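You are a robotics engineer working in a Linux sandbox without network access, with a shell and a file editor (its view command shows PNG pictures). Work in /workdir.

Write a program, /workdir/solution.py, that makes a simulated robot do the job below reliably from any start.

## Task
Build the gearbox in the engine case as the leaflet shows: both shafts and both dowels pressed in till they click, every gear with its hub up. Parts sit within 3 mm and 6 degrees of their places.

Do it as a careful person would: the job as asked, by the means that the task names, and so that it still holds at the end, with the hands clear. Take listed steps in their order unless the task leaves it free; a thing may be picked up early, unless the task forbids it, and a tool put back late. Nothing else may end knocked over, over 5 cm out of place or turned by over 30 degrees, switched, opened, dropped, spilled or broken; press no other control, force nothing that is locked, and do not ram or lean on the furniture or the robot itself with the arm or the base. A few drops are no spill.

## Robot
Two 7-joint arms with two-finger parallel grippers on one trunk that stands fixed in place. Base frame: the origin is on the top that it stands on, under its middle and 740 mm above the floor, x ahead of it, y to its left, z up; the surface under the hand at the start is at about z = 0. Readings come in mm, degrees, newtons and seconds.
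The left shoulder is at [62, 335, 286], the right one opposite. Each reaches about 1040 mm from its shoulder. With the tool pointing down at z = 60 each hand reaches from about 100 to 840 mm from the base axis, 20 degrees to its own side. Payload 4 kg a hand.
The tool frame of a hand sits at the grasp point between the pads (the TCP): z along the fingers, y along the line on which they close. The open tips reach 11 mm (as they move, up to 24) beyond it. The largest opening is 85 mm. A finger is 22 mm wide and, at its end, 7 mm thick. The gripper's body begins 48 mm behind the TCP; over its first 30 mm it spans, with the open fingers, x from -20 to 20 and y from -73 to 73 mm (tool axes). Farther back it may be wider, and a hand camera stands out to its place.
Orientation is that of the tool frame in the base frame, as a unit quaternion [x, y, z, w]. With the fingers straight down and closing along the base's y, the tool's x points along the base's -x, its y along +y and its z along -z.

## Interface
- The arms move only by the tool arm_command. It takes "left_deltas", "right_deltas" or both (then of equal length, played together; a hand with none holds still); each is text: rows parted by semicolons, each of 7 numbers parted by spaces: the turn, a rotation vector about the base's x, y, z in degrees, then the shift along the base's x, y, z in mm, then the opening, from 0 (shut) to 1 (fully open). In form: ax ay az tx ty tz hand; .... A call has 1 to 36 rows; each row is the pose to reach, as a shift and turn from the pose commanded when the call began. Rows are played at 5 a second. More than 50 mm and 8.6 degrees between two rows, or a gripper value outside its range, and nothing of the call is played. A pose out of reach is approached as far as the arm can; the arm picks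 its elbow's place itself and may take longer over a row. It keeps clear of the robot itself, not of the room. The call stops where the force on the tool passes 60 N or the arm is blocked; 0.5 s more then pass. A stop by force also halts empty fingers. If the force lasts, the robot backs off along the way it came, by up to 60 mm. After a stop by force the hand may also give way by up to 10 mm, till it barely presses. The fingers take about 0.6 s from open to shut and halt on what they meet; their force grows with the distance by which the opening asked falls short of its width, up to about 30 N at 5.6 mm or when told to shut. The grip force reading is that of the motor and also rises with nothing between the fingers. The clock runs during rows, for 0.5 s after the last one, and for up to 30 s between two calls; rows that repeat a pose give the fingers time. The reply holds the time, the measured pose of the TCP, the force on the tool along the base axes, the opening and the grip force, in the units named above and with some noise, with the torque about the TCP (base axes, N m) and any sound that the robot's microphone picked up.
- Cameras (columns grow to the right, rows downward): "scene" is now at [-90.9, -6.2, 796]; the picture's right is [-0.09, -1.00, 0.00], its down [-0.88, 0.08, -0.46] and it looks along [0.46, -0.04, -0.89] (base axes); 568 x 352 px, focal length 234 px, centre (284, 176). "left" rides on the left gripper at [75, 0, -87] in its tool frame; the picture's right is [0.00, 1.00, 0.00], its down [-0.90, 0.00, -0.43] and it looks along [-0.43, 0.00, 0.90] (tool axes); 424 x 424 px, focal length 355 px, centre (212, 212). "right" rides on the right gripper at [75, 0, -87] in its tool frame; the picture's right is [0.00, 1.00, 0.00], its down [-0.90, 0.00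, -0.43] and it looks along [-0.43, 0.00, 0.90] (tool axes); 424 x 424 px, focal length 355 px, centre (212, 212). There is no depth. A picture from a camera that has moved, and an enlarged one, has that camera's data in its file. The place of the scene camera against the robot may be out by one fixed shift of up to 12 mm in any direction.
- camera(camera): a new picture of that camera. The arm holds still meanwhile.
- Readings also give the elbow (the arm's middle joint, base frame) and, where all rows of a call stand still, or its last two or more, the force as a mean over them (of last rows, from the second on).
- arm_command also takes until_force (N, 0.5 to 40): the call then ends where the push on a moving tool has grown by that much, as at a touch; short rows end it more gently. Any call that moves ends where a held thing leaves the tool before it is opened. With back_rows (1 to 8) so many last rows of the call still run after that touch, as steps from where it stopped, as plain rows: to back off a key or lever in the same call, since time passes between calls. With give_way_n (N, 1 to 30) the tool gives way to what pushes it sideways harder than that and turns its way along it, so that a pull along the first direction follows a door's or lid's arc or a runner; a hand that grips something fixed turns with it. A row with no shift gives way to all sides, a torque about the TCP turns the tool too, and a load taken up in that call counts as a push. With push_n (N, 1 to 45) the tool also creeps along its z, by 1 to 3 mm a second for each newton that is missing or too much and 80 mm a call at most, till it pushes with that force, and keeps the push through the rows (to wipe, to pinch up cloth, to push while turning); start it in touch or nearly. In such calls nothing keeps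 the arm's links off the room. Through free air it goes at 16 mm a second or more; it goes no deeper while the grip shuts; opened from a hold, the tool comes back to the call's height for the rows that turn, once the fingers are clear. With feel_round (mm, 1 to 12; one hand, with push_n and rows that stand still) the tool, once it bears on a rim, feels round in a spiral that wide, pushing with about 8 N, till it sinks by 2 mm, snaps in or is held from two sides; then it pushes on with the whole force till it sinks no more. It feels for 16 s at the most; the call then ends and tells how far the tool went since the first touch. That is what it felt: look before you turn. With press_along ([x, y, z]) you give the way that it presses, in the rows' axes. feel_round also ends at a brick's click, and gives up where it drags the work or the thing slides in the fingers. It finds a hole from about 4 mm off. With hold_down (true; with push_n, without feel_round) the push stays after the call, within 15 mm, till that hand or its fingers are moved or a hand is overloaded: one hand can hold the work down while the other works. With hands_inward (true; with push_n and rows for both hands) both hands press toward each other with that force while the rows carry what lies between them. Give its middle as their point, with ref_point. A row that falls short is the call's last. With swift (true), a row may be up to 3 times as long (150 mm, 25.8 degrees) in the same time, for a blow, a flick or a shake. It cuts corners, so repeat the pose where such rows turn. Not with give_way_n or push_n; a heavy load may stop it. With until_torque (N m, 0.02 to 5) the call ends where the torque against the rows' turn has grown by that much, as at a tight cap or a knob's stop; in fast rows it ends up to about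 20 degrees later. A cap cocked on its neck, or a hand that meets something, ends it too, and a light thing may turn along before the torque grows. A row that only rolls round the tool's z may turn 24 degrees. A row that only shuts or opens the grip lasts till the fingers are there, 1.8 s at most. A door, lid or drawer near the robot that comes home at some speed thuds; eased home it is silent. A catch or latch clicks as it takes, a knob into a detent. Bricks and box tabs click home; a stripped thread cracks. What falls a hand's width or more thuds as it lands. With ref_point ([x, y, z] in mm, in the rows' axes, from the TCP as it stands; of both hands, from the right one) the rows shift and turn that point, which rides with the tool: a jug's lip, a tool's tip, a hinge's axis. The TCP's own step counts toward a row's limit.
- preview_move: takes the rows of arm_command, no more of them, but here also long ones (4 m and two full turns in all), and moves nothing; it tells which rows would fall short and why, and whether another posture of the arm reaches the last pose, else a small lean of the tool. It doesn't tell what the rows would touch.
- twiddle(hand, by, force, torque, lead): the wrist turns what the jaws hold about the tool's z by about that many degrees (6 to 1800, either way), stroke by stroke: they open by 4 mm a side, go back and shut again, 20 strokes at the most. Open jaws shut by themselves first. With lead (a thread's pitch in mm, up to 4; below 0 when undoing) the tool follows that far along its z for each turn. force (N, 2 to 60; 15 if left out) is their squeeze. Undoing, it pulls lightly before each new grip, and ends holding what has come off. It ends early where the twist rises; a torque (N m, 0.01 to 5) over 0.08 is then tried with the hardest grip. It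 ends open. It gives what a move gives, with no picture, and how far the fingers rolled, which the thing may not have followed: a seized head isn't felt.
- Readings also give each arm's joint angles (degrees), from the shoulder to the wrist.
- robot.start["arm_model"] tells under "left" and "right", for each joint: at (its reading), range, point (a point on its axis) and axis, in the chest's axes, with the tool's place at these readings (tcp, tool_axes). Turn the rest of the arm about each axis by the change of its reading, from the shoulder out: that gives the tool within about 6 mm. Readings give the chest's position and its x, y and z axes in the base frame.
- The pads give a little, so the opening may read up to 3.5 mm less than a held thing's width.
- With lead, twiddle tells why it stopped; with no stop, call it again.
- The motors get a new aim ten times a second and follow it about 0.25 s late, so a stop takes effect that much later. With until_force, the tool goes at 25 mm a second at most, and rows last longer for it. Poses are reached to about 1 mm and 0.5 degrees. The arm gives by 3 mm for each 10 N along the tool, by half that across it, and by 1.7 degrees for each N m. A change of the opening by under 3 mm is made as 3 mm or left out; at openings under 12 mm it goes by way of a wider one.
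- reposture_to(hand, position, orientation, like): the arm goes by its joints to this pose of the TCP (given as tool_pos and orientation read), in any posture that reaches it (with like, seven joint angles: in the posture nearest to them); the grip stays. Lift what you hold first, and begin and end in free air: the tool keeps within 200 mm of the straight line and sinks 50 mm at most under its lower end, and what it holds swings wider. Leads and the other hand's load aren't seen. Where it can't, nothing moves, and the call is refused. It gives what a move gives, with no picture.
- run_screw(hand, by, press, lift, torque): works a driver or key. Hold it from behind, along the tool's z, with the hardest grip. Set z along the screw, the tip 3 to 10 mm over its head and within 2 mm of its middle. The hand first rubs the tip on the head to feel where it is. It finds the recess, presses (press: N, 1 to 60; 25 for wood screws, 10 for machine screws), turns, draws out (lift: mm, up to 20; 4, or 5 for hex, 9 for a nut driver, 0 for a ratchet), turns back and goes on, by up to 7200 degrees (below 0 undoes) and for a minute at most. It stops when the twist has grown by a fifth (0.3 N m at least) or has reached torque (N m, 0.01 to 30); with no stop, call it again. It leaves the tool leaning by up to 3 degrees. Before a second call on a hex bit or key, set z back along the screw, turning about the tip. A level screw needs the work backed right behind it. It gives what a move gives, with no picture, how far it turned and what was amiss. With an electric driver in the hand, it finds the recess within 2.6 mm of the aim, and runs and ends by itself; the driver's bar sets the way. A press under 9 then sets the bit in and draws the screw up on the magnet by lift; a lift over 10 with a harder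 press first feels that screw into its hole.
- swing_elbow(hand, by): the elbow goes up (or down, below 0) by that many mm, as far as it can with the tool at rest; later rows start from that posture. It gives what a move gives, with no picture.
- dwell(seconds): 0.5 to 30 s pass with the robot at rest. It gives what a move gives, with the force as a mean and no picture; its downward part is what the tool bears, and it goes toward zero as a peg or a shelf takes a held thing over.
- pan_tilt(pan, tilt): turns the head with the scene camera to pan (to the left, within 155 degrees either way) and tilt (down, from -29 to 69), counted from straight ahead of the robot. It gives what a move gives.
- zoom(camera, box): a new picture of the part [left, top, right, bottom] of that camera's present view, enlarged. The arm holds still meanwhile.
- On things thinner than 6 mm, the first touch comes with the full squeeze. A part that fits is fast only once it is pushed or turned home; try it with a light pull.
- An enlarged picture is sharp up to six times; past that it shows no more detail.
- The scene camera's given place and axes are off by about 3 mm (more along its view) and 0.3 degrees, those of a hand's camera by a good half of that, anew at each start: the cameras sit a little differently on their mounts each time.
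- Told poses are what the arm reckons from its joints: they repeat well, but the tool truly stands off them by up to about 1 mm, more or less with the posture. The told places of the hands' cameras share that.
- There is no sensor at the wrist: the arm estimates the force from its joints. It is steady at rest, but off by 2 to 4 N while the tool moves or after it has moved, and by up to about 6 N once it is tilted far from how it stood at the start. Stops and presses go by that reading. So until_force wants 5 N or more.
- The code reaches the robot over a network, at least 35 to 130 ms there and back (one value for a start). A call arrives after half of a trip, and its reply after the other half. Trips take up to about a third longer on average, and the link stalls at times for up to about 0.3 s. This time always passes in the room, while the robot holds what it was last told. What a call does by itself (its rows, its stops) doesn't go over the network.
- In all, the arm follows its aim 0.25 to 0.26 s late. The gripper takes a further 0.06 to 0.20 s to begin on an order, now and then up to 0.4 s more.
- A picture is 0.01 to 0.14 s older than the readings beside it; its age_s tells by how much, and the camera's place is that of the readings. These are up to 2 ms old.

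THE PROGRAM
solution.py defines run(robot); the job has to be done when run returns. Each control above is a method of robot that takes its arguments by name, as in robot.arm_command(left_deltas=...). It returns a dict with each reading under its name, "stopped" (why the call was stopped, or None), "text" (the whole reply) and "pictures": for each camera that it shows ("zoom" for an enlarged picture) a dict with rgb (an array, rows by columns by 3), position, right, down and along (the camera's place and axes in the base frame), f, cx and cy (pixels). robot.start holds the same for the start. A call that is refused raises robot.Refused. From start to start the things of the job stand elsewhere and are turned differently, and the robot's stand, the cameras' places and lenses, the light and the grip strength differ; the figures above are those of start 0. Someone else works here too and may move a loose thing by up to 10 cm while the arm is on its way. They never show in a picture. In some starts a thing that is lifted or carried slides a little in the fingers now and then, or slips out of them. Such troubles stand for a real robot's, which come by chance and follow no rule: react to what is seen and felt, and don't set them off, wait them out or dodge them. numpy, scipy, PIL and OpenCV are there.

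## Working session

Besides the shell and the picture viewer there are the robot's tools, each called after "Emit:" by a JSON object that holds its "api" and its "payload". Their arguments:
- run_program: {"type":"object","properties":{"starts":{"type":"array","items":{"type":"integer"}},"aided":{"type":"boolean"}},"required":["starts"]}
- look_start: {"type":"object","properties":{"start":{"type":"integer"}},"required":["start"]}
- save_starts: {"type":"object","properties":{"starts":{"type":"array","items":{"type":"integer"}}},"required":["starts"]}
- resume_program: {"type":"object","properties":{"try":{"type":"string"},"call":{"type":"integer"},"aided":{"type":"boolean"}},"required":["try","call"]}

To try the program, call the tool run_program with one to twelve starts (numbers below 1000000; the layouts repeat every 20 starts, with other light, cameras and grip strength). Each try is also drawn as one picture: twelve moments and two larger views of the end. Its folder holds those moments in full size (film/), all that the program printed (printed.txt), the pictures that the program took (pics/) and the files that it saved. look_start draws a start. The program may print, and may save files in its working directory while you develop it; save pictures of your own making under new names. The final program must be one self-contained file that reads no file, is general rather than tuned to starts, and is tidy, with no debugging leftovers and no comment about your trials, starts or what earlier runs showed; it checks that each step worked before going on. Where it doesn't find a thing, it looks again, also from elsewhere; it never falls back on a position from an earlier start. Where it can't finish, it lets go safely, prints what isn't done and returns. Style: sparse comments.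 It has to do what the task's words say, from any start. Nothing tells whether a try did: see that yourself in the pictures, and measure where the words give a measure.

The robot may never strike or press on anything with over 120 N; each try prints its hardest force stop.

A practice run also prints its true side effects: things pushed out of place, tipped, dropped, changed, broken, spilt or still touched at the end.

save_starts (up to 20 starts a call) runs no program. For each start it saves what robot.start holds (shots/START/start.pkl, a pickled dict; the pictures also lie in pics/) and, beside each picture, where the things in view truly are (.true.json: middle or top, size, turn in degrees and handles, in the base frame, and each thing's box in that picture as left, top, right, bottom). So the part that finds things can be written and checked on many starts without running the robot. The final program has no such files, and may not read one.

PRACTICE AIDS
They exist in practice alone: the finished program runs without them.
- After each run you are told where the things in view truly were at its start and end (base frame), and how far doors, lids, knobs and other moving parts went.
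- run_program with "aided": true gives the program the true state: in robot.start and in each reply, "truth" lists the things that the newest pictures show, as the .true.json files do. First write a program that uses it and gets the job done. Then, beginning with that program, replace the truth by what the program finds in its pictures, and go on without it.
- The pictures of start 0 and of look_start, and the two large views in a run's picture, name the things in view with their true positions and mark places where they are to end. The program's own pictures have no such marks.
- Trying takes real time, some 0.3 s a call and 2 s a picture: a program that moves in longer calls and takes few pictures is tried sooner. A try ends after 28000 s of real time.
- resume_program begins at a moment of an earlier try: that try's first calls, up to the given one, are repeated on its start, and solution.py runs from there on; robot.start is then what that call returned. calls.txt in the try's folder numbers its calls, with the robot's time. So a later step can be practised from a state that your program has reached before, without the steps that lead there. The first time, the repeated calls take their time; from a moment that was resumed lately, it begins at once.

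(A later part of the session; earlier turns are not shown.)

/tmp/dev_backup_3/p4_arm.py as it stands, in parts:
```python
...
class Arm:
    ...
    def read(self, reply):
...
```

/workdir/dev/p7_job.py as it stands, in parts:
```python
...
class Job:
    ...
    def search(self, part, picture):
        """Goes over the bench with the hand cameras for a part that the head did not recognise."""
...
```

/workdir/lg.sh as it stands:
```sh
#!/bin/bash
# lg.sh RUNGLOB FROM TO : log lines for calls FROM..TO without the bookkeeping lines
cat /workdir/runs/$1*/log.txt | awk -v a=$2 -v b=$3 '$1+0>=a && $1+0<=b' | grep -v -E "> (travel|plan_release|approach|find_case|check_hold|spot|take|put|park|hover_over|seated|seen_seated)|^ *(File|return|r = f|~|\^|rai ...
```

```bash
cd /workdir; cp -r dev /tmp/dev_backup_4; for f in runs/*/log.txt; do grep -n -B6 -E "TROUBLE the .*shaft slipped" $f | grep -E " \. |TROUBLE" | tail -3 | sed -E "s#^#$(echo $f | cut -d/ -f2) #; s/ +/ /g" | cut -c1-230; done; echo; ls runs/*/log.txt | wc -l; cat dev/trace.py | head -120
```

```text
026_start67 100- 53 101.4 . arm r [ 390.2 -339. 149.9] az15 t0.1 F [ 0.3 -0.4 -3.1] w 16.8 
026_start67 101- 54 103.6 . rep r [ 316.2 -189.7 150.8] az70 t0.5 F [ 0.6 -1. -0.4] w 0.0 ['stopped (right hand): the held thing left the tool']
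026_start67 102: 54 103.6 TROUBLE the silver countershaft slipped out
027_start70 75- 47 114.1 . arm l [437.4 -61.3 138.8] az56 t0.2 F [-3.4 0.5 4.1] w 32.0 
027_start70 76- 48 115.3 . arm l [437.4 -61.3 138.7] az56 t0.2 F [-3.3 0.4 4.2] w 32.0 
027_start70 77: 48 115.3 DROPPED black main shaft [151.6 112.6 124.6] TROUBLE the black main shaft slipped out
027_start71 64- 38 65.3 . arm r [300.3 -9.2 194.2] az48 t0.3 F [ 1.2 0.6 -0.1] w 32.0 ['heard: thud']
027_start71 65- 39 66.4 . arm r [300.3 -9.2 194.2] az48 t0.3 F [ 1.2 0.5 -0.1] w 32.0 
027_start71 66: 39 66.4 DROPPED black main shaft [-52.9 25.3 180.4] TROUBLE the black main shaft slipped out
027_start72 78- 48 111.1 . arm r [ 252.6 -364.6 147.3] az85 t15.0 F [0.5 1.1 0.9] w 32.1 
027_start72 79- 49 112.2 . arm r [ 252.6 -364.6 147.4] az85 t15.0 F [0.4 1.1 0.9] w 32.1 
027_start72 80: 49 112.2 DROPPED black main shaft [304.1 -71.5 133.3] TROUBLE the black main shaft slipped out
027_start73 60- 36 63.6 . arm r [349.8 -41.2 179.4] az185 t14.9 F [ 0.3 1. -1.6] w 32.1 ['heard: thud']
027_start73 61- 37 64.8 . arm r [349.8 -41.2 179.3] az185 t14.9 F [ 0.3 0.9 -1.5] w 32.1 
027_start73 62: 37 64.8 DROPPED black main shaft [-19.6 24.6 165.7] TROUBLE the black main shaft slipped out
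027_start74 63- 39 77.8 . arm r [222. 126.9 213.4] az266 t15.0 F [1.1 0.7 0.7] w 32.0 ['heard: thud']
027_start74 64- 40 79.0 . arm r [222. 126.8 213.3] az266 t15.0 F [0.9 0.8 0.9] w 32.0 
027_start74 65: 40 79.0 DROPPED black main shaft [-188.3 -102. 199. ] TROUBLE the black main shaft slipped out
027_start75 67- 41 78.3 . arm r [344.1 145.8 173.8] az-25 t15.0 F [ 1.4 -1.5 1.7] w 32.0 
027_start75 68- 42 79.5 . arm r [344.1 145.8 173.8] az-25 t15.0 F [ 1.4 -1.5 1.7] w 32.0 
027_start75 69: 42 79.5 DROPPED black main shaft [-107.7 19.4 160. ] TROUBLE the black main shaft slipped out
028_start70 221-118 241.8 . arm l [ 239.8 -211. 204.1] az-80 t0.0 F [0. 0. 2.5] w 32.0 ['heard: thud']
028_start70 222-119 243.0 . arm l [ 239.8 -210.9 204. ] az-80 t0.0 F [0.2 0.1 2.5] w 32.0 
028_start70 223:119 243.0 DROPPED silver countershaft [299.3 -87.2 189.3] TROUBLE the silver countershaft slipped out
028_start71 136- 89 143.1 . arm r [ 390.2 -229.6 149.7] az60 t0.1 F [ 0.6 -0.5 -1. ] w 16.7 
028_start71 137- 90 145.4 . rep r [355. -92.1 176. ] az53 t0.3 F [-1.2 0.9 0.8] w 0.0 ['stopped (right hand): the held thing left the tool']
028_start71 138: 90 145.4 TROUBLE the black main shaft slipped out
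028_start72 222-120 228.4 . arm r [266.6 191.6 174.8] az73 t15.1 F [ 0.4 -0.7 0.4] w 32.1 ['heard: thud']
028_start72 223-121 229.5 . arm r [266.6 191.6 174.7] az73 t15.1 F [ 0.3 -0.8 0.4] w 32.1 
028_start72 224:121 229.5 DROPPED silver countershaft [-251.7 -58.7 160.1] TROUBLE the silver countershaft slipped out
028_start73 187-100 178.1 . arm r [315.9 40.3 214.4] az207 t0.2 F [ 2.4 0.8 -0.5] w 32.1 ['heard: thud']
028_start73 188-101 179.2 . arm r [315.8 40.3 214.3] az207 t0.2 F [ 2.4 0.8 -0.6] w 32.1 
028_start73 189:101 179.2 DROPPED silver countershaft [-101.8 -6.8 200.2] TROUBLE the silver countershaft slipped out
028_start75 260-137 258.0 . arm l [ 305.1 -229.5 200.1] az256 t14.8 F [-0.1 0.8 -0.2] w 32.3 ['heard: thud']
028_start75 261-138 259.2 . arm l [ 305. -229.5 200. ] az256 t14.8 F [-0.1 0.8 -0.2] w 32.3 
028_start75 262:138 259.2 DROPPED silver countershaft [266.7 -22.4 186. ] TROUBLE the silver countershaft slipped out
029_start70 176- 94 195.6 . arm l [ 239.5 -210.4 204.6] az-80 t0.2 F [-2.5 -0.8 2.3] w 32.0 ['heard: thud']
029_start70 177- 95 196.8 . arm l [ 239.5 -210.4 204.5] az-80 t0.2 F [-2.5 -0.7 2.3] w 32.0 
029_start70 178: 95 196.8 DROPPED silver countershaft [299.9 -86.7 190.1] TROUBLE the silver countershaft slipped out
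029_start71 303-178 318.4 . arm r [ 249.6 -144.5 170.8] az206 t15.1 F [0.9 0.7 0. ] w 32.0 
029_start71 304-179 319.6 . arm r [ 249.6 -144.5 170.7] az206 t14.9 F [0.7 0.7 0. ] w 32.0 
029_start71 305:179 319.6 DROPPED silver countershaft [ 83.9 -24.9 157.2] TROUBLE the silver countershaft slipped out
029_start76 165- 85 157.3 . arm r [312.4 -27.2 165.7] az-45 t15.1 F [ 0.2 -1.3 0.3] w 32.0 
029_start76 166- 86 158.5 . arm r [312.4 -27.2 165.7] az-45 t15.1 F [ 0. -1.4 0.5] w 32.0 
029_start76 167: 86 158.5 DROPPED silver countershaft [ 66.5 -13.4 151.4] TROUBLE the silver countershaft slipped out
029_start77 180- 93 164.8 . arm r [353. 115.6 215.7] az266 t0.3 F [0.8 1.7 0. ] w 31.9 ['heard: thud']
029_start77 181- 94 165.9 . arm r [353. 115.6 215.6] az266 t0.3 F [0.9 1.7 0. ] w 31.9 
029_start77 182: 94 165.9 DROPPED silver countershaft [-76.8 28.6 201.1] TROUBLE the silver countershaft slipped out
029_start78 162- 86 164.1 . arm r [ 272.9 -138.1 188.7] az13 t0.3 F [-1. -1.2 -1.6] w 32.0 
029_start78 163- 87 165.3 . arm r [ 272.9 -138.2 188.7] az13 t0.3 F [-1. -1.3 -1.5] w 32.0 
029_start78 164: 87 165.3 DROPPED silver countershaft [ 76.7 -2.7 174.1] TROUBLE the silver countershaft slipped out
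029_start79 165- 90 165.6 . arm r [248.4 44.2 185.3] az-57 t15.3 F [ 0.9 -0.2 0.5] w 31.9 ['heard: thud']
029_start79 166- 91 166.8 . arm r [248.4 44.2 185.1] az-57 t15.3 F [ 0.8 -0.1 0.5] w 31.9 
029_start79 167: 91 166.8 DROPPED silver countershaft [-106. -26.4 172.1] TROUBLE the silver countershaft slipped out
030_start71 191-100 193.5 . arm r [ 187.9 -192.9 176.9] az127 t15.0 F [-1.1 0. 0.9] w 32.0 ['heard: thud']
030_start71 192-101 194.6 . arm r [ 187.8 -192.9 176.8] az127 t15.0 F [-1.2 0.1 0.9] w 32.0 
030_start71 193:101 194.6 DROPPED silver countershaft [131.9 -87.1 162.9] TROUBLE the silver countershaft slipped out
030_start76 192- 99 202.3 . arm r [253.1 120.7 205. ] az151 t14.9 F [ 0.9 -1.4 -0.2] w 32.0 ['heard: thud']
030_start76 193-100 203.5 . arm r [253.1 120.7 205. ] az151 t14.9 F [ 0.9 -1.4 -0.2] w 32.0 
030_start76 194:100 203.5 DROPPED silver countershaft [-82.4 -72.1 191.2] TROUBLE the silver countershaft slipped out
030_start77 64- 40 80.6 . arm r [333.5 96.8 203.9] az-85 t14.8 F [ 1.2 0.8 -0.8] w 31.9 ['heard: thud']
030_start77 65- 41 81.8 . arm r [333.4 96.7 203.8] az-85 t14.8 F [ 1.3 0.7 -0.6] w 31.9 
030_start77 66: 41 81.8 DROPPED black main shaft [-58.4 8.3 189.9] TROUBLE the black main shaft slipped out
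030_start78 182- 97 213.9 . arm r [422.6 288.7 169.1] az26 t14.7 F [-2.3 0.4 -1.2] w 32.0 ['heard: thud']
030_start78 183- 98 215.1 . arm r [422.6 288.6 168.9] az26 t14.7 F [-2.3 0.4 -1.2] w 32.0 
030_start78 184: 98 215.1 DROPPED silver countershaft [-350.3 148.8 155.5] TROUBLE the silver countershaft slipped out
030_start79 61- 37 77.7 . arm r [182.2 70.7 201.4] az-1 t14.9 F [ 2.7 -1. -1.2] w 31.9 
030_start79 62- 38 78.9 . arm r [182.2 70.6 201.3] az-1 t14.9 F [ 2.7 -1.1 -1.2] w 31.9 
030_start79 63: 38 78.9 DROPPED black main shaft [-132.5 -93.4 187.3] TROUBLE the black main shaft slipped out
030_start80 182- 90 201.8 . arm r [326.9 171.8 215.2] az-53 t0.1 F [-1.6 -1.3 -1.2] w 31.9 ['heard: thud']
030_start80 183- 91 203.0 . arm r [327. 171.8 215. ] az-53 t0.1 F [-1.6 -1.3 -1.3] w 31.9 
030_start80 184: 91 203.0 DROPPED silver countershaft [-234. 2.8 201.1] TROUBLE the silver countershaft slipped out
030_start81 173- 85 171.1 . arm r [216.6 15.8 166.1] az122 t0.3 F [-0.9 0.8 0.6] w 32.1 ['heard: thud']
030_start81 174- 86 172.3 . arm r [216.6 15.7 166. ] az122 t0.3 F [-0.8 0.8 0.7] w 32.1 
030_start81 175: 86 172.3 DROPPED silver countershaft [ -77.4 -108.6 151.7] TROUBLE the silver countershaft slipped out
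030_start82 179- 91 199.2 . arm r [365.9 55.8 203.1] az198 t0.3 F [0.4 1.9 0.8] w 32.0 ['heard: thud']
030_start82 180- 92 200.4 . arm r [365.7 55.7 202.9] az198 t0.3 F [0.4 1.9 0.8] w 32.0 
030_start82 181: 92 200.4 DROPPED silver countershaft [-16.9 41.9 188.9] TROUBLE the silver countershaft slipped out
031_start79 185- 89 176.4 . arm r [ 375.8 -336.3 149.6] az-31 t0.2 F [ 0.7 -0.2 -0.3] w 31.9 
031_start79 186- 90 177.6 . arm r [ 375.8 -336.3 149.5] az-31 t0.2 F [ 0.6 -0.3 -0.4] w 31.9 
031_start79 187: 90 177.6 DROPPED silver countershaft [274.5 102.3 135.5] TROUBLE the silver countershaft slipped out
031_start81 575-243 521.1 . arm r [ 344.2 -465.8 148. ] az268 t5.9 F [ -0.8 -1.1 -11.3] w 16.0 
031_start81 576-244 522.5 . rep r [ 357.4 -443. 151.6] az269 t5.1 F [-2.1 -1.4 -0.3] w 0.0 ['stopped (right hand): the held thing left the tool']
031_start81 577:244 522.5 TROUBLE the silver countershaft slipped out
031_start82 180- 92 202.9 . arm r [366. 56. 203.5] az198 t0.2 F [-0.2 1.7 -0.4] w 32.0 ['heard: thud']
031_start82 181- 93 204.1 . arm r [366. 55.9 203.3] az198 t0.2 F [-0.3 1.7 -0.4] w 32.0 
031_start82 182: 93 204.1 DROPPED silver countershaft [-16.9 41.8 189.7] TROUBLE the silver countershaft slipped out
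031_start83 175- 88 204.8 . arm r [ 267.7 -227. 182.5] az-54 t0.3 F [ 0. 1.5 -0.4] w 32.0 
031_start83 176- 89 206.0 . arm r [ 267.6 -227. 182.4] az-54 t0.1 F [ 0. 1.5 -0.4] w 32.0 
031_start83 177: 89 206.0 DROPPED silver countershaft [165.1 -7.7 168.6] TROUBLE the silver countershaft slipped out
031_start84 185- 99 203.2 . arm r [ 289.7 -353.4 177.3] az228 t0.0 F [ 0.4 -0.5 0. ] w 32.0 ['heard: thud']
031_start84 186-100 204.3 . arm r [ 289.7 -353.4 177.3] az228 t0.0 F [ 0.4 -0.5 0. ] w 32.0 
031_start84 187:100 204.3 DROPPED silver countershaft [292.4 -35.7 163.4] TROUBLE the silver countershaft slipped out
031_start85 191- 95 211.1 . arm r [164.8 117.3 192.2] az-52 t15.0 F [0.9 1. 1. ] w 31.9 ['heard: thud']
031_start85 192- 96 212.2 . arm r [164.8 117.2 192.1] az-52 t15.0 F [0.8 1. 1. ] w 31.9 
031_start85 193: 96 212.2 DROPPED silver countershaft [-128.9 -110.1 178. ] TROUBLE the silver countershaft slipped out
034_start111 56- 32 59.3 . arm r [ 389.4 -229.8 85.1] az75 t0.1 F [ 1.8 -0.3 0.5] w 16.8 
034_start111 57- 33 61.1 . arm r [ 390.3 -229.6 124.3] az75 t0.1 F [ 2. -0.4 -1.6] w 11.5 
034_start111 58: 33 61.1 TROUBLE the black main shaft slipped out
040_start153 318-162 326.4 . arm r [ 266.6 -111.4 171.4] az-28 t14.8 F [ 1.5 -2.1 0.4] w 31.9 
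040_start153 319-163 327.6 . arm r [ 266.6 -111.5 171.4] az-28 t14.8 F [ 1.5 -2.1 0.4] w 31.9 
040_start153 320:163 327.6 DROPPED silver countershaft [ 48.5 -59.1 158.5] TROUBLE the silver countershaft slipped out
040_start154 178- 92 173.8 . arm r [453.3 23.8 201.9] az87 t15.1 F [0.3 0.3 0.8] w 32.1 ['heard: thud']
040_start154 179- 93 175.0 . arm r [453.3 23.8 201.7] az87 t15.1 F [0.3 0.2 0.9] w 32.1 
040_start154 180: 93 175.0 DROPPED silver countershaft [-84.3 129.5 187.7] TROUBLE the silver countershaft slipped out
040_start155 228-119 250.4 . arm r [412.1 94.3 168.5] az191 t15.1 F [-1. 1.9 0.7] w 32.1 ['heard: thud']
040_start155 229-120 251.6 . arm r [412.1 94.2 168.3] az191 t15.1 F [-1. 1.8 0.7] w 32.1 
040_start155 230:120 251.6 DROPPED silver countershaft [-55. 86.5 154.7] TROUBLE the silver countershaft slipped out
040_start156 196-103 213.1 . arm r [ 438.3 -221.1 147.6] az-6 t15.0 F [ 0.7 1.6 -1.9] w 32.0 
040_start156 197-104 214.3 . arm r [ 438.3 -221.1 147.5] az-6 t15.0 F [ 0.7 1.4 -1.9] w 32.0 
040_start156 198:104 214.3 DROPPED silver countershaft [258.6 112.2 133.6] TROUBLE the silver countershaft slipped out
040_start157 219-111 238.5 . arm r [246.5 163.5 213.5] az53 t0.3 F [ 2. -0.5 1.1] w 32.1 ['heard: thud']
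040_start157 220-112 239.7 . arm r [246.5 163.5 213.4] az53 t0.3 F [ 2. -0.5 1.1] w 32.1 
040_start157 221:112 239.7 DROPPED silver countershaft [-125. -78.7 200. ] TROUBLE the silver countershaft slipped out
040_start158 179- 89 175.1 . arm r [277.5 230.5 172.6] az128 t15.3 F [2.6 0.4 0. ] w 31.9 ['heard: thud']
040_start158 180- 90 176.2 . arm r [277.5 230.5 172.4] az128 t15.3 F [2.5 0.5 0.1] w 31.9 
040_start158 181: 90 176.2 DROPPED silver countershaft [-291.8 3.6 158. ] TROUBLE the silver countershaft slipped out
040_start79 62- 38 81.7 . arm r [ 258.6 -221.3 189.9] az-76 t15.0 F [ 1.6 -0.9 1.7] w 31.9 ['heard: thud']
040_start79 63- 39 82.9 . arm r [ 258.6 -221.3 189.9] az-76 t15.0 F [ 1.5 -0.9 1.7] w 31.9 
040_start79 64: 39 82.9 DROPPED black main shaft [159.7 -15.9 175.8] TROUBLE the black main shaft slipped out
040_start81 252-125 272.4 . arm r [470. 10.8 79.8] az18 t0.1 F [-1.1 0.2 -1.8] w 16.4 
040_start81 257-126 274.8 . rep r [439.2 71.5 81.8] az12 t0.5 F [-0.4 0.5 -0.2] w 0.0 ['stopped (right hand): the held thing left the tool']
040_start81 258:126 274.8 TROUBLE the silver countershaft slipped out

215


# ======================= development tracer =======================
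import pickle, time, traceback, os
from PIL import Image
np.set_printoptions(suppress=True, precision=1, linewidth=220)
_LOG = open('log.txt', 'w'); _S = dict(n=0, depth=0, t=0, pic=0, truth=[], troubles=[])
def _log(*a): print('%3d %5.1f' % (_S['n'], _S['t']), ' ' * _S['depth'], *a, file=_LOG, flush=True)
class _Robot:
    def __init__(s, r): s.r = r; s.start = r.start; s.Refused = r.Refused
    def __getattr__(s, name):
        f = getattr(s.r, name)
        def call(**k):
            try: r = f(**k)
            except Exception as e: _log('REFUSED', name, str(e)[:300]); raise
            _S['n'] += 1; _S['t'] = r.get('time_s', _S['t'])
            if r.get('truth') and r.get('pictures'): _S['truth'] = r['truth']
            side = k.get('hand') or ('left' if 'left_deltas' in k else 'right' if 'right_deltas' in k else None)
            extra = [l[:200] for l in r['text'].split('\n') if not l.startswith(('left', 'right', 'chest', 'head pan', 'time_s', 'stops so far', 'picture', 'truth', 'zoom'))]
            extra = [l.replace('the force on the tool changed by as much as was asked', 'FORCE').split('; the commanded')[0] for l in extra]
            if side:
                opts = {a: b for a, b in k.items() if a not in ('left_deltas', 'right_deltas', 'hand', 'position', 'orientation', 'like')}
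                R = Rotation.from_quat(r[side + '_orientation']).as_matrix()
                _log('.', name[:3], side[0], opts or '', np.array(r[side + '_tool_pos']), 'az%.0f t%.1f' % (bearing(R[:, 1]) + 90, angle(R[:, 2], -Z)), 'F', np.array(r[side + '_ft_force']), 'w', r[side + '_width'], extra or '')
            return r
        return call
def _overlay(pic, shape, pose, tag):
    im = (255 * (pic.rgb / 255) ** .7).astype(np.uint8); im[pic.mask < .5, 2] = 140
    _, px, _ = pic.trace(shape.contour(pose.local(pic.pose.p)), pose)
    for u in px:
        if np.abs(u).max() < 1e4: cv2.circle(im, tuple(u.round().astype(int).tolist()), 0 + (im.shape[1] > 600), (255, 0, 0), -1)
    Image.fromarray(im).save('o%03d_%s.jpg' % (_S['n'], tag), quality=88)
def _true(part, seat=False):
    name = 'hollow dowel' if part.shape is DOWEL else part.name
    ts = [t for t in _S['truth'] if t['name'] == name]
    pose = _JOB.bench.case @ part.seat if seat else _JOB.bench.pose_of(part)
    if not ts or not pose: return ''
    m = part.shape.middle(pose); t = min(ts, key=lambda t: np.linalg.norm(m - t['centre']))
    return 'TRUE %s t%s err %s' % (t['centre'], t.get('tilt'), m - t['centre'])
_PICS = []
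def _wrapfit(name):
    f = globals()[name]
    def g(picture, shape, *a, **k):
        outer = not _S['pic']; _S['pic'] += 1
        try: fit = f(picture, shape, *a, **k)
        finally: _S['pic'] -= 1
        if outer and _S.get('in') not in ('survey', 'search', 'clues', None) and not (name == 'refine' and _S['in'] == 'check_hold'):
            m = shape.middle(fit.pose); d = m - (shape.middle(a[0]) if isinstance(a[0], Pose) else a[0])
            _log('~', name, '%.2f' % fit.score, m, 'moved', d, 'tilt %.1f' % tilt_of(fit.pose))
            _overlay(picture, shape, fit.pose, _S['in'])
            _PICS.append(dict(n=_S['n'], where=_S['in'], fn=name, rgb=cv2.imencode('.png', picture.rgb.astype(np.uint8))[1], mask=np.packbits(picture.mask > .5), pose=tuple(picture.pose), f=picture.f, centre=picture.centre,
                              shape=[i for i, s in enumerate(SHAPES) if s is shape][0], start=tuple(a[0]), fit=(fit.score, tuple(fit.pose)), truth=_S['truth'], tool=tuple(_JOB.arm.pose), side=_JOB.arm.side))
        return fit
    globals()[name] = g
SHAPES = [CASE, MAIN_SHAFT, COUNTERSHAFT, *SILVER, *BLACK, BUSH, DOWEL, BOARD, LEAFLET, PADS]
for _n in ('find', 'polish', 'refine'): _wrapfit(_n)
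def _dump():
    t = lambda p: p and tuple(p); b = _JOB.bench
    pickle.dump(dict(board=t(b.board), case=t(b.case), leaflet=t(b.leaflet), parts=[(t(p.pose), p.fitted) for p in b.parts], active=_JOB.arms.index(_JOB.arm), truth=_S['truth'],
        arms=[dict(pose=t(a.pose), aim=t(a.aim), joints=a.joints, width=a.width, opening=a.opening, hold=t(a.hold), load=a.load and b.parts.index(a.load)) for a in _JOB.arms]), open('state%03d.pkl' % _S['n'], 'wb'))
def _wrap(name):
    f = getattr(Job, name)
    def g(self, *a, **k):
        part = a[0] if a and isinstance(a[0], Part) else None
        _log('>', name, part.name if part else ''); _S['depth'] += 1; old = _S.get('in'); _S['in'] = name
        try:
            r = f(self, *a, **k)
            part = part or (self.arm.load if name == 'check_hold' else None)
            if name == 'survey':
                for p in self.bench.loose(): _log('  ', p.name, p.pose and (p.shape.middle(p.pose), round(tilt_of(p.pose))))
                _log('   case', self.bench.case.p, 'scene', self.scene_error, 'lens', [a.lens.pose.p for a in self.arms])
            if name in ('examine', 'check_hold', 'seen_seated'): _log('=', r, _true(part, name == 'seen_seated'), part.pose and 't%.0f' % tilt_of(part.pose))
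            if name == 'approach': _log('= grasp %.1f' % r.cost, r.arm.side, r.pose.p, 'w %.0f open %.0f' % (r.width, r.opening))
            if name == 'plan_release': _log('=', r[0], '%.1f' % r[1].cost, r[1].pose.p, 'open %.0f' % r[1].opening)
            return r
        except Trouble as e:
            if not getattr(e, 'seen', 0): e.seen = 1; _log('TROUBLE', e); _dump(); _S['troubles'].append('%d:%s' % (_S['n'], str(e).replace('the ', '')[:45]))
            if 'cannot be found' in str(e) or len(_S['troubles']) > MAX_TROUBLES or len({t.split(':')[1] for t in _S['troubles'][-3:]} | {len(_S['troubles']) > 2}) == 2 and len(_S['troubles']) > 2 and 'slip' not in _S['troubles'][-1]: raise Abort('too many troubles')
            raise
        except Exception as e:
            if not getattr(e, 'seen', 0): e.seen = 1; _log('BUG', traceback.format_exc()); _dump(); _S['troubles'].append('%d:BUG %s' % (_S['n'], repr(e)[:60]))
            raise
        finally: _S['depth'] -= 1; _S['in'] = old
    setattr(Job, name, g)
MAX_TROUBLES = 7
class Abort(BaseException): pass
for _n, _f in list(vars(Job).items()):
    if callable(_f) and _n not in ('__init__', 'space', 'over', 'depth', 'use', 'build', 'mosaic', 'let_go', 'persist', 'clicked', 'clues', 'glance', 'entered'): _wrap(_n)
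_mosaic = Job.mosaic
def _m(self):
    p = _mosaic(self); pickle.dump(dict(rgb=p.rgb.astype(np.uint8), pose=tuple(p.pose), f=p.f, centre=p.centre), open('mosaic%03d.pkl' % _S['n'], 'wb')); return p
Job.mosaic = _m
_init = Job.__init__
def _i(self, robot):
    global _JOB
    _JOB = self; _init(self, robot)
Job.__init__ = _i
_run = run
def run(robot):
    t0 = time.time()
    try: _run(_Robot(robot))
    except (Exception, Abort): _log(traceback.format_exc()); print(traceback.format_exc().strip().split('\n')[-1][:100])
    pickle.dump(_PICS, open('fits.pkl', 'wb'))
    print('fitted %d, %d calls, sim %.0f s, real %.0f s' % (sum(p.fitted for p in _JOB.bench.parts), _S['n'], _S['t'], time.time() - t0), _S['troubles'])
```

```bash
cd /workdir; cat dev/p6_plan.py
```

```text
# ---------------------------------------------------------------- room to move

MARGINS, LAST_RESORT = (1, 4, 12), 3
Route = namedtuple('Route', 'start postures')


class Space:
    """The heights of all that one arm has to keep clear of, on a grid of 1 mm."""
    corner, size = np.array([-100, -800]), np.array([950, 1600])

    def __init__(self, bench, arm, without=()):
        self.bench, self.arm = bench, arm
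        board, case = bench.board, bench.case
        solids = [board.at(solid) for solid in (BOARD_BLOCK, MAT_BLOCK, RACK_BLOCK)] + bench.bodies(without)
        solids += map(case.at, [np.c_[CASE_WALL, np.full(len(CASE_WALL), CASE_FLOOR)], *CASE_POSTS, *CASE_RIBS])
        solids += [case.at(cylinder(7.3, FLANGE, centre=lug)) for lug in LUGS]
        solids += [case.at(np.vstack([cylinder(3.4, FLANGE, centre=end) for end in ends]))
                   for ends in zip(CASE_WALL, CASE_WALL[1:])]
        solids += [bench.leaflet.at(block((-212, 212), (z * LEAFLET_SLOPE - 2, 195), (0, z + 3)))
                   for z in range(0, LEAFLET_TOP, 3)]
        for side in (-1, 1):
            # Past the ends of the board, where the parts give out, there may be rags and a wall.
            edge = max([400] + [side * board.local(part.pose.p)[0] for part in bench.parts if part.pose]) + 45
            solids += [board.at(block((edge + z / 1.5, 900), (z / 2 - 85, 600), (0, z)) * [side, 1, 1])
                       for z in range(0, 151, 10)]
            solids += [board.at(block((690, 900), (-500, 600), (0, 2000 if side > 0 else 220)) * [side, 1, 1])]
        heights = self.drawn(solids)
        self.heights = {LAST_RESORT: cv2.dilate(heights, np.ones((2 * LAST_RESORT + 1,) * 2))}
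        for margin in MARGINS:
            # The robot's own parts are drawn amply, and less so for the ways than for the places they lead to.
            own = [cylinder(66 - margin, 350, centre=arm.shoulder[:2]), cylinder(80 - margin, 900),
                   cylinder(66 - margin, 900, centre=arm.shoulder[:2] * [1, -1]),
                   cylinder(97 - margin, 900, centre=arm.rest.at(15 * X)[:2] * [1, -1])]
            self.heights[margin] = np.maximum(cv2.dilate(heights, np.ones((2 * margin + 1,) * 2)), self.drawn(own))

    def drawn(self, solids):
        heights = np.zeros(self.size[::-1], np.float32)
        for solid in sorted(solids, key=lambda points: points[:, 2].max()):
            cells = (solid[:, :2] - self.corner).round().astype(np.int32)
            cv2.fillConvexPoly(heights, cv2.convexHull(cells), float(solid[:, 2].max()))
        return heights

    def under(self, points, margin):
        i, j = np.clip((points[:, :2] - self.corner).round().astype(int), 0, self.size - 1).T
        return self.heights[margin][j, i]

    def gap(self, pose, opening, margin, load=np.zeros((0, 3))):
        """How far the hand could sink before it comes within the margin of something."""
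        pads, rest = hand_points(round(opening))
        near, far = pose.at(np.vstack([pads, load])), pose.at(rest)
        return min((near[:, 2] - self.under(near, margin)).min(), (far[:, 2] - self.under(far, margin)).min() - margin)

    def squeeze(self, pose, opening):
        """A cost that grows as the room round the hand gets tight."""
        return sum(cost for margin, cost in ((4, 4.0), (12, 1.5)) if self.gap(pose, opening, margin) < -2.5)

    def under_shelf(self, q, room=50):
        tool, elbow = self.arm.forward(q)
        forearm = np.linspace(tool.p - HAND * tool.axis, elbow, 8)
        edge = np.array([self.bench.board.p[0] + 90, 625])
        return np.hypot(*(edge - forearm[:, ::2]).clip(0).T).min() > room

    def posture(self, pose, like=None):
        q = self.arm.posture(pose, like)
        return q if q is not None and self.under_shelf(q) else None

    def reaches(self, *poses):
        return all(self.posture(pose) is not None for pose in poses)

    def roomy(self, pose, margin):
        return self.gap(pose, max(self.arm.width, self.arm.opening), margin, self.arm.sagged()) > margin

    def straight(self, goal):
        """Whether a short straight move to the goal will do."""
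        postures = [self.posture(pose, self.arm.joints) for pose in self.arm.line(goal, 5)]
        return (all(q is not None and np.abs(q - self.arm.joints).max() < 35 for q in postures)
                and all(self.roomy(pose, 4) for pose in self.arm.line(goal, 5)))

    def passable(self, a, b, margin):
        return all(self.under_shelf(q, 44) and self.roomy(self.arm.forward(q)[0], margin)
                   for q in np.linspace(a, b, int(np.abs(b - a).max() / 2) + 2))

    def route(self, goal):
        """A pose above the hand and postures from there to above the goal, all with room to spare."""
        arm = self.arm
        outer, inner = (Pose(arm.mirror @ point, tool_axes(azimuth * arm.sign))
                        for point, azimuth in (([260, 320, 200], 0), ([270, 130, 200], -40)))
        for margin, vias in product((12, 4, LAST_RESORT), ([], [outer], [inner], [outer, inner], [inner, outer])):
            for floor in range(60, 281, 10):
                poses = [stop.shifted(Z * max(floor - stop.p[2], 0)) for stop in (arm.aim, *vias, goal)]
                postures = [arm.joints if near(poses[0], arm.aim, 1, 1) else self.posture(poses[0], arm.joints)]
                postures += map(self.posture, poses[1:])
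                if all(q is not None for q in postures) and all(
                        self.passable(a, b, margin) for a, b in zip(postures, postures[1:])):
                    return Route(poses[0], postures)
        return None

    def flat_spots(self, count=4):
        """Bare places on the board or the table, handy for the arm, to set a part down."""
        spots = []
        for x in range(-400, 401, 20):
            for y in range(-200, 201, 20):
                point = self.bench.board.at([x, y, 0])
                point[2] = self.bench.ground(point)
                tops = self.under(point + np.vstack([cylinder(r, 0) for r in range(0, 101, 20)]), 12).reshape(6, -1)
                room = np.argmax(np.r_[(np.abs(tops - point[2]) > 2.5).any(1), True])
                q = self.arm.posture(Pose(point + 25 * Z, tool_axes(bearing(point - self.arm.shoulder))))
                if room > 2 and q is not None:
                    cost = strain(q) - 2 * room + np.linalg.norm(point - self.bench.case.p) / 60 + 3 * (point[2] == 0)
                    spots.append((cost, len(spots), point))
        kept = []
        for _, _, point in sorted(spots):
            if all(np.linalg.norm(point - other) > 50 for other in kept):
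                kept.append(point)
        return kept[:count]


# ---------------------------------------------------------------- choosing how to hold and to set down

# A part is taken to be fitted, to be stood upright for a better grip, or to be laid where there is more room.
PURPOSES = 'fit', 'stand', 'lay'
Grasp = namedtuple('Grasp', 'cost arm pose width opening')
Release = namedtuple('Release', 'cost pose opening q')


def strain(q):
    """A cost for postures near the limits of the elbow, the wrist and its roll."""
    return np.maximum([q[3] - 134, 45 - q[3], abs(q[5]) - 95, abs(q[6]) - 140], 0) @ [.4, .15, .2, .1]


def pad_pose(frame, spin, pitch, corner, low, width):
    """Tool pose with the pads' lowest corner at a given height over the frame's origin and so far to the side."""
    R = tool_axes(spin, pitch)
    across, along = 11 * np.cos(np.radians(pitch)), 11 * np.sin(np.radians(abs(pitch)))
    tips = np.copysign(1, pitch) * (corner + across) * heading(spin) + (low + along) * Z
    return frame @ Pose(tips - tip_depth(width) * R[:, 2], R)


def axial_grips(shape, foot, axis, sizes, by_hub):
    """Grips from the upper end of a part that stands, with the hand leaning by one of the sizes."""
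    frame = Pose(foot, np.eye(3) if axis[2] > .9975 else swing(Z, axis) @ turn(Z, bearing(axis)))
    for size, side, spin in product(sizes, (1, -1), range(0, 360, 15)):
        corner = -11 * max(1 - size / 35, .3)
        if size or side > 0:
            yield pad_pose(frame, spin, side * size, corner, shape.grip_level, shape.width), shape.width, .12 * size
            if by_hub and size <= 20:
                tool = pad_pose(frame, spin, side * size, corner, shape.face + 1, shape.hub_width)
                yield tool, shape.hub_width, 5 + .25 * size


def slanted_grips(shape, foot, axis):
    """Grips on a lying part with which the hand can set it upright."""
    frame = Pose(foot, swing(Z, axis) @ turn(Z, bearing(axis)))
    for size, side, roll in product((35, 45, 55), (1, -1), (0, -12, 12)):
        corner = min(shape.width / 2 - .9 - 22 * np.cos(np.radians(size)), -3)
        low = 1.5 if shape.two_way else shape.grip_level
        pose = pad_pose(frame, 90 - 90 * side + roll, side * size, corner, low, shape.width)
        yield pose, shape.width, .1 * abs(size - 45)


def pinches(shape, pose):
    """Grips from above on a lying part, across it or on its ends, to get it out of a tight place."""
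    farthest = -8 if isinstance(shape, Shaft) else 4
    ways = [(level, 0, width, max(.9 - width / 2, -6), abs(level - shape.height / 2) / 8, farthest)
            for level, width in shape.waists()]
    for askew in range(-32, 33, 8) if shape is DOWEL else [0] * (shape.height < OPENING):
        span = shape.height * np.cos(np.radians(askew)) + shape.width * np.sin(np.radians(abs(askew)))
        lows = (max(.9 - shape.width / 2, -6), 3), (-1, 5), (min(shape.width / 3, 8) - .8, 9)
        ways += [(shape.height / 2, 90 + askew, span, low, cost + .25 * abs(askew), -2) for low, cost in lows]
    for way, back, pitch, roll in product(ways, (0, 180), (0, -15, 15, -30, 30), (0, -12, 12)):
        level, spin, span, low, cost, last = way
        frame = Pose(pose.at(Z * level), turn(Z, bearing(pose.axis)) @ turn(heading(spin), roll))
        for corner, side in product(range(-11, last + 1, 3), (1,) if pitch else (1, -1)):
            tool = pad_pose(frame, spin + back, pitch or side * .01, corner, low, span)
            yield tool, span, cost + .1 * abs(pitch) + .3 * abs(corner + 11 - abs(pitch) / 4)


def grips(shape, pose, purpose):
    """Tool poses that close on the part, each with the width and a cost."""
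    ends = [(pose.p, pose.axis), (pose.at(Z * shape.height), -pose.axis)][:1 + shape.two_way]
    if purpose == 'lay':
        if abs(pose.axis[2]) <= .5:
            yield from pinches(shape, pose)
        elif isinstance(shape, Gear) and pose.axis[2] < 0:
            for size, extra in ((45, 0), (35, 2), (55, 0), (0, 25), (15, 25)):
                yield from ((tool, width, cost + extra) for tool, width, cost
                            in axial_grips(shape, pose.at(Z * shape.face), -pose.axis, [size], by_hub=False))
        return
    for foot, axis in ends:
        if axis[2] > .5:
            leans = range(0, 11 if shape is DOWEL else 61, 10)
            yield from axial_grips(shape, foot, axis, leans, by_hub=isinstance(shape, Gear))
        elif axis[2] > -.5 and (purpose == 'stand' or shape is not DOWEL):
            yield from slanted_grips(shape, foot, axis)


def squared(shape, hold):
    """How a part comes to lie between the pads: they centre it and turn it into their plane."""
    axis = unit(hold.axis * ([1, 0, 1] if abs(hold.axis[1]) < .7 else Y))
    return Pose(shape.middle(hold) * [1, 0, 1] - axis * shape.height / 2, swing(hold.axis, axis) @ hold.R)


def footing(shape, hold, purpose):
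    """The point on which a held part is to stand and its upward direction, in the tool frame."""
    if purpose == 'lay' and abs(hold.axis[2]) < .9:
        up = unit(hold.axis * hold.axis[2] - Z)
        return shape.middle(hold) - shape.radius * up, up
    if hold.axis[2] > 0 and (shape.two_way or purpose == 'lay'):
        return hold.at(Z * shape.height), -hold.axis
    return hold.p, hold.axis


def poses_over(point, foot, up):
    level = swing(up, Z)
    level = turn(Z, 90 - bearing(level[:, 1])) @ level
    return [Pose(point - R @ foot, R) for R in (turn(Z, a) @ level for a in range(0, 360, 15))]


def handy(space, shape, pose):
    """Whether the arm could take a part that lies so with a grip that sets it upright."""
    return any(space.reaches(tool, tool.shifted(80 * Z)) and space.gap(tool, width + 7, 4) > -3
               for tool, width, cost in grips(shape, pose, 'stand') if not cost)


def destinations(space, part, purpose):
    return [space.bench.case.at(part.seat.p)] if purpose == 'fit' else space.flat_spots()


def releases(space, part, hold, width, purpose, places):
    """The ways in which the arm can bring a held part to one of the places and let go of it."""
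    foot, up = footing(part.shape, hold, purpose)
    slides = purpose == 'fit' and not part.pressed_in
    rise = part.entry - part.seat.p[2] if purpose == 'fit' else 0
    spare = rise - 20 if slides else rise - 6 if rise else 5 if purpose == 'lay' else 2
    found = []
    for rank, point in enumerate(places):
        for pose in poses_over(point, foot, up):
            if angle(pose.axis, -Z) > 68 or not space.reaches(pose.shifted(Z * (rise + 20))):
                continue
            for opening in (width + 12, width + 6):
                short = max(.4 - min(space.gap(pose, w, 1) for w in (width, opening)), 0)
                short = short + 2 if short and slides else short
                low = pose.shifted(Z * short)
                q = space.posture(low)
                if short <= spare + .8 and q is not None:
                    awkward = purpose == 'lay' and not handy(space, part.shape, pose @ hold)
                    cost = (strain(q) + space.squeeze(low, opening) + short * (.04 if slides else 1) + rank
                            + (opening < width + 12) + 15 * awkward)
                    found.append(Release(cost, low, opening, q))
                    break
    return found


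def detour(arm, pose, q, kept):
    """A cost for the way to a pose, and for giving up the axes that were chosen before."""
    changed = kept is not None and Rotation.from_matrix(pose.R @ kept.T).magnitude() > np.radians(9)
    return np.abs(q - arm.joints).max() / 90 + 5 * changed


def room_for(space, pose, width):
    """The widest opening with which the fingers get to a pose, and how far they have to stay above it."""
    shut = space.gap(pose, width, 1)
    for opening in (width + 14, width + 7, width + 4) if shut > -1.5 else ():
        gap = min(shut, space.gap(pose, opening, 1), space.gap(pose.shifted(-20 * pose.axis), opening, 1))
        if gap > -1.5:
            return opening, max(.5 - gap, 0)
    return None, None


def best_grasp(bench, arms, part, active, kept=None, tried=()):
    """The best way to take a part: straight to its seat if it can be, else to set it down more handily."""
    shape, spaces = part.shape, [Space(bench, arm, [part]) for arm in arms]
    for purpose in PURPOSES:
        found = []
        for space in spaces:
            arm, options, places = space.arm, {}, destinations(space, part, purpose)
            for pose, width, cost in grips(shape, part.pose, purpose):
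                opening, short = room_for(space, pose, width)
                q = space.posture(pose) if opening else None
                if q is None or not space.reaches(pose.shifted(60 * Z - 20 * pose.axis)):
                    continue
                pose = pose.shifted(Z * short)
                hold = squared(shape, pose.inverse() @ part.pose)
                key = np.round(np.r_[footing(shape, hold, purpose)[1] * 8, width]).astype(int).tobytes()
                if key not in options:
                    options[key] = releases(space, part, hold, width, purpose, places)
                if options[key]:
                    cost += min(release.cost + np.abs(release.q - q).max() / 100 for release in options[key])
                    cost += (strain(q) + space.squeeze(pose, opening) + 40 / (opening - width)
                             + 1.5 * short + 6 * abs(pose.R[2, 1]) + angle(pose.axis, -Z) / 40
                             + detour(arm, pose, q, kept) + 1.5 * (arm is not active)
                             + 2 * sum(near(pose, other, 6, 20) for other in tried))
                    found.append(Grasp(cost, arm, pose, width, opening))
        if found:
            return min(found, key=lambda grasp: grasp.cost)
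    return None
```

```bash
cd /workdir; ./lg.sh 034_start111 26 60 190; echo; echo "== shaft slides seen by check_hold (moved > 3 mm)"; python3 - <<'EOF'
import glob,re
n=0
for f in sorted(glob.glob('runs/0[3-6]*/log.txt')):
    part=None
    L=open(f).read().split('\n')
    for i,l in enumerate(L):
        m=re.search(r'> put (.*)',l)
        if m: part=m[1]
        if part and 'shaft' in part and '> check_hold' in l:
            n+=1
            fits=[x for x in L[i+1:i+4] if '~ polish' in x]
            v=[[float(t) for t in re.search(r'polish (\S+) \[(.*?)\]',x)[2].split()]+[float(re.search(r'polish (\S+)',x)[1])] for x in fits]
            if len(v)>1 and abs(v[1][2]-v[0][2])>4 and v[1][3]>v[0][3]+.1: print(f.split('/')[1],l.split()[0],part,v)
print(n)
EOF
```

```text
 26 47.5 . arm r [ 388.8 -228.8 184.9] az75 t0.1 F [2.2 1.4 0. ] w 50.4 
 26 47.5 > examine black main shaft
 27 47.5 ~ find 0.86 [ 389.9 -229.5 70.9] moved [ 0.5 -0.3 -0.1] tilt 0.3
 27 47.5 ~ polish 0.86 [ 389.9 -229.5 70.9] moved [-0. -0. -0.1] tilt 0.3
 27 47.5 ~ refine 0.86 [ 389.9 -229.6 71. ] moved [-0.1 -0.1 0. ] tilt 0.0
 27 47.5 = True TRUE [390.0, -230.0, 71.0] t0 err [-0.1 0.4 0. ] t0
 28 54.4 . arm r [ 390.1 -230.1 185.1] az75 t0.2 F [ 2. 1. -0.5] w 30.4 
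 28 54.4 = grasp 3.4 right [ 389.9 -229.6 84.5] w 16 open 30
 29 56.3 . arm r [ 389.4 -229.9 104.1] az75 t0.1 F [1.9 0.1 0.3] w 30.4 
 30 56.3 ~ polish 0.87 [ 389.7 -229.7 71.3] moved [-0.1 -0.1 0.3] tilt 0.1
 31 58.0 . arm r {'uf': 8} [ 389.4 -229.9 84.2] az75 t0.1 F [ 1.6 0.2 -0.1] w 30.4 
 32 59.3 . arm r [ 389.4 -229.8 85.1] az75 t0.1 F [ 1.8 -0.3 0.5] w 16.8 
 33 61.1 . arm r [ 390.3 -229.6 124.3] az75 t0.1 F [ 2. -0.4 -1.6] w 11.5 
 33 61.1 TROUBLE the black main shaft slipped out
 33 61.1 > recover black main shaft
 34 62.4 . arm r [ 390.3 -229.6 124.3] az75 t0.1 F [2.5 0. 0.1] w 22.1 
 34 62.4 > survey 
 35 63.6 . arm r [ 389.4 -229.9 160.2] az75 t0.1 F [ 1.9 -0.2 -0.1] w 22.1 
 36 66.3 . rep r [ 307.6 -416.8 234.2] az28 t2.5 F [ 1.3 0.5 -0.7] w 22.1 
 37 69.2 . rep r [ 149.3 -475.3 280.1] az-20 t0.2 F [2.6 1. 0. ] w 22.1 
 38 70.2 . arm r [ 149.6 -475.4 280.1] az-20 t0.3 F [ 2.5 1.1 -0.1] w 22.1 
 45 71.2 black main shaft (array([ 389.8, -228.8, 71. ]), 0)
 45 71.2 silver countershaft (array([ 388.7, -288.6, 71.1]), 1)
 45 71.2 largest silver gear (array([152.8, 183.5, 15.6]), 15)
 45 71.2 large silver gear (array([416.9, 202.7, 20.4]), 1)
 45 71.2 small black gear (array([ 427.5, -121.1, 20.3]), 1)
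 45 71.2 small silver gear (array([294.2, 157.5, 20.4]), 1)
 45 71.2 middle black gear (array([ 152.5, -327.2, 13.2]), 18)
 45 71.2 smallest silver gear (array([191.1, 294.8, 20.6]), 2)
 45 71.2 large black gear (array([147.2, 12. , 13.3]), 15)
 45 71.2 bronze bush (array([ 438.9, -319.2, 11.9]), 41)
 45 71.2 first dowel (array([ 381.1, -189. , 17.5]), 87)
 45 71.2 second dowel (array([275.8, 102.1, 17.7]), 94)
 45 71.2 case [275.1 -61.4 14. ] scene [ 0.9 0.5 -0.9] lens [array([ 73.6, -1.5, -86.4]), array([ 74.4, -2.8, -86.7])]
 45 71.2 > advance black main shaft
 46 78.2 . rep r [ 306. -422.5 245.7] az43 t0.4 F [ 0.6 -1.6 -0.3] w 22.1 
 47 80.4 . rep r [ 389.4 -228. 184.1] az105 t0.2 F [ 1.9 -0.9 -0.6] w 22.1 
 48 81.6 . arm r [ 389.2 -227.9 185. ] az105 t0.2 F [ 1.6 -0.6 -0.6] w 51.3 
 48 81.6 > examine black main shaft
 49 81.6 ~ find 0.86 [ 390.1 -228.9 71.1] moved [ 0.3 -0.1 0.1] tilt 0.3
 49 81.6 ~ polish 0.86 [ 390.1 -228.9 71.1] moved [-0. 0. 0.1] tilt 0.3
 49 81.6 ~ refine 0.85 [ 390.1 -229.1 71. ] moved [-0. -0.1 0. ] tilt 0.0
 49 81.6 = True TRUE [390.0, -230.0, 71.0] t0 err [0.1 0.9 0. ] t0
 50 88.5 . arm r [ 390.4 -229.1 184.9] az105 t0.2 F [ 1.2 -0.6 -0.7] w 29.9 
 50 88.5 = grasp 3.4 right [ 390.1 -229.1 84.5] w 16 open 30
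 51 90.4 . arm r [ 389.7 -228.7 104.3] az105 t0.4 F [ 1.1 1. -0.5] w 29.9 
 52 90.4 ~ polish 0.85 [ 390.3 -229.1 71.3] moved [0.1 0. 0.3] tilt 0.1
 53 92.1 . arm r {'uf': 8} [ 390.3 -229.2 84.5] az105 t0.4 F [ 1.4 0.7 -0.2] w 29.9 
 54 93.5 . arm r [ 390.2 -229.3 84.8] az105 t0.4 F [0.3 0.1 0.4] w 16.8 
 55 95.2 . arm r [ 390. -228.9 125.1] az105 t0.1 F [ 2.1 1.7 -2.3] w 16.8 
 55 95.2 = fit 0.0 [275.1 -61.5 88.5] open 29
 56 96.2 . arm r [ 390. -228.9 150.5] az105 t0.1 F [ 0.8 0.9 -2.3] w 16.8 
 57 98.7 . rep r [275.1 -60.9 150.2] az105 t0.1 F [ 0.6 0.2 -1.6] w 16.8 
 58 99.7 . arm r [275.4 -61.3 146.4] az105 t0.1 F [ 0.4 -0.2 -1.6] w 16.8 
 59 99.7 ~ refine 0.84 [275. -61.4 27.6] moved [-0.1 0. 0.6] tilt 0.0
 60 99.7 ~ polish 0.82 [ 0.2 0. 13. ] moved [ 0. 0. -0.5] tilt 179.8
 60 99.7 ~ polish 0.82 [ 0.3 0. 13. ] moved [ 0. -0. -0.] tilt 179.8
 60 99.7 = True TRUE [276.0, -61.0, 133.0] t0 err [-0.7 -0.1 0.2] t0
 60 99.7 = fit 0.0 [275. -61.6 88.8] open 29
 60 99.7 > press_in black main shaft

== shaft slides seen by check_hold (moved > 3 mm)
031_start79 66 black main shaft [[1.5, -0.1, 16.3, 0.31], [4.6, -0.1, 35.0, 0.64]]
036_start127 60 silver countershaft [[0.3, 0.1, 16.2, 0.34], [0.4, -0.1, 34.2, 0.74]]
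038_start133 34 black main shaft [[0.1, 0.0, 14.0, 0.35], [0.2, 0.0, 32.0, 0.8]]
039_start131 58 silver countershaft [[0.2, 0.2, 14.7, 0.3], [0.3, 0.1, 53.5, 0.7]]
040_start153 220 silver countershaft [[1.5, 0.0, 21.4, 0.49], [-3.7, -0.1, 26.1, 0.64]]
040_start81 183 silver countershaft [[2.3, 0.1, 22.9, 0.48], [-1.9, -0.2, 28.5, 0.67]]
243
```

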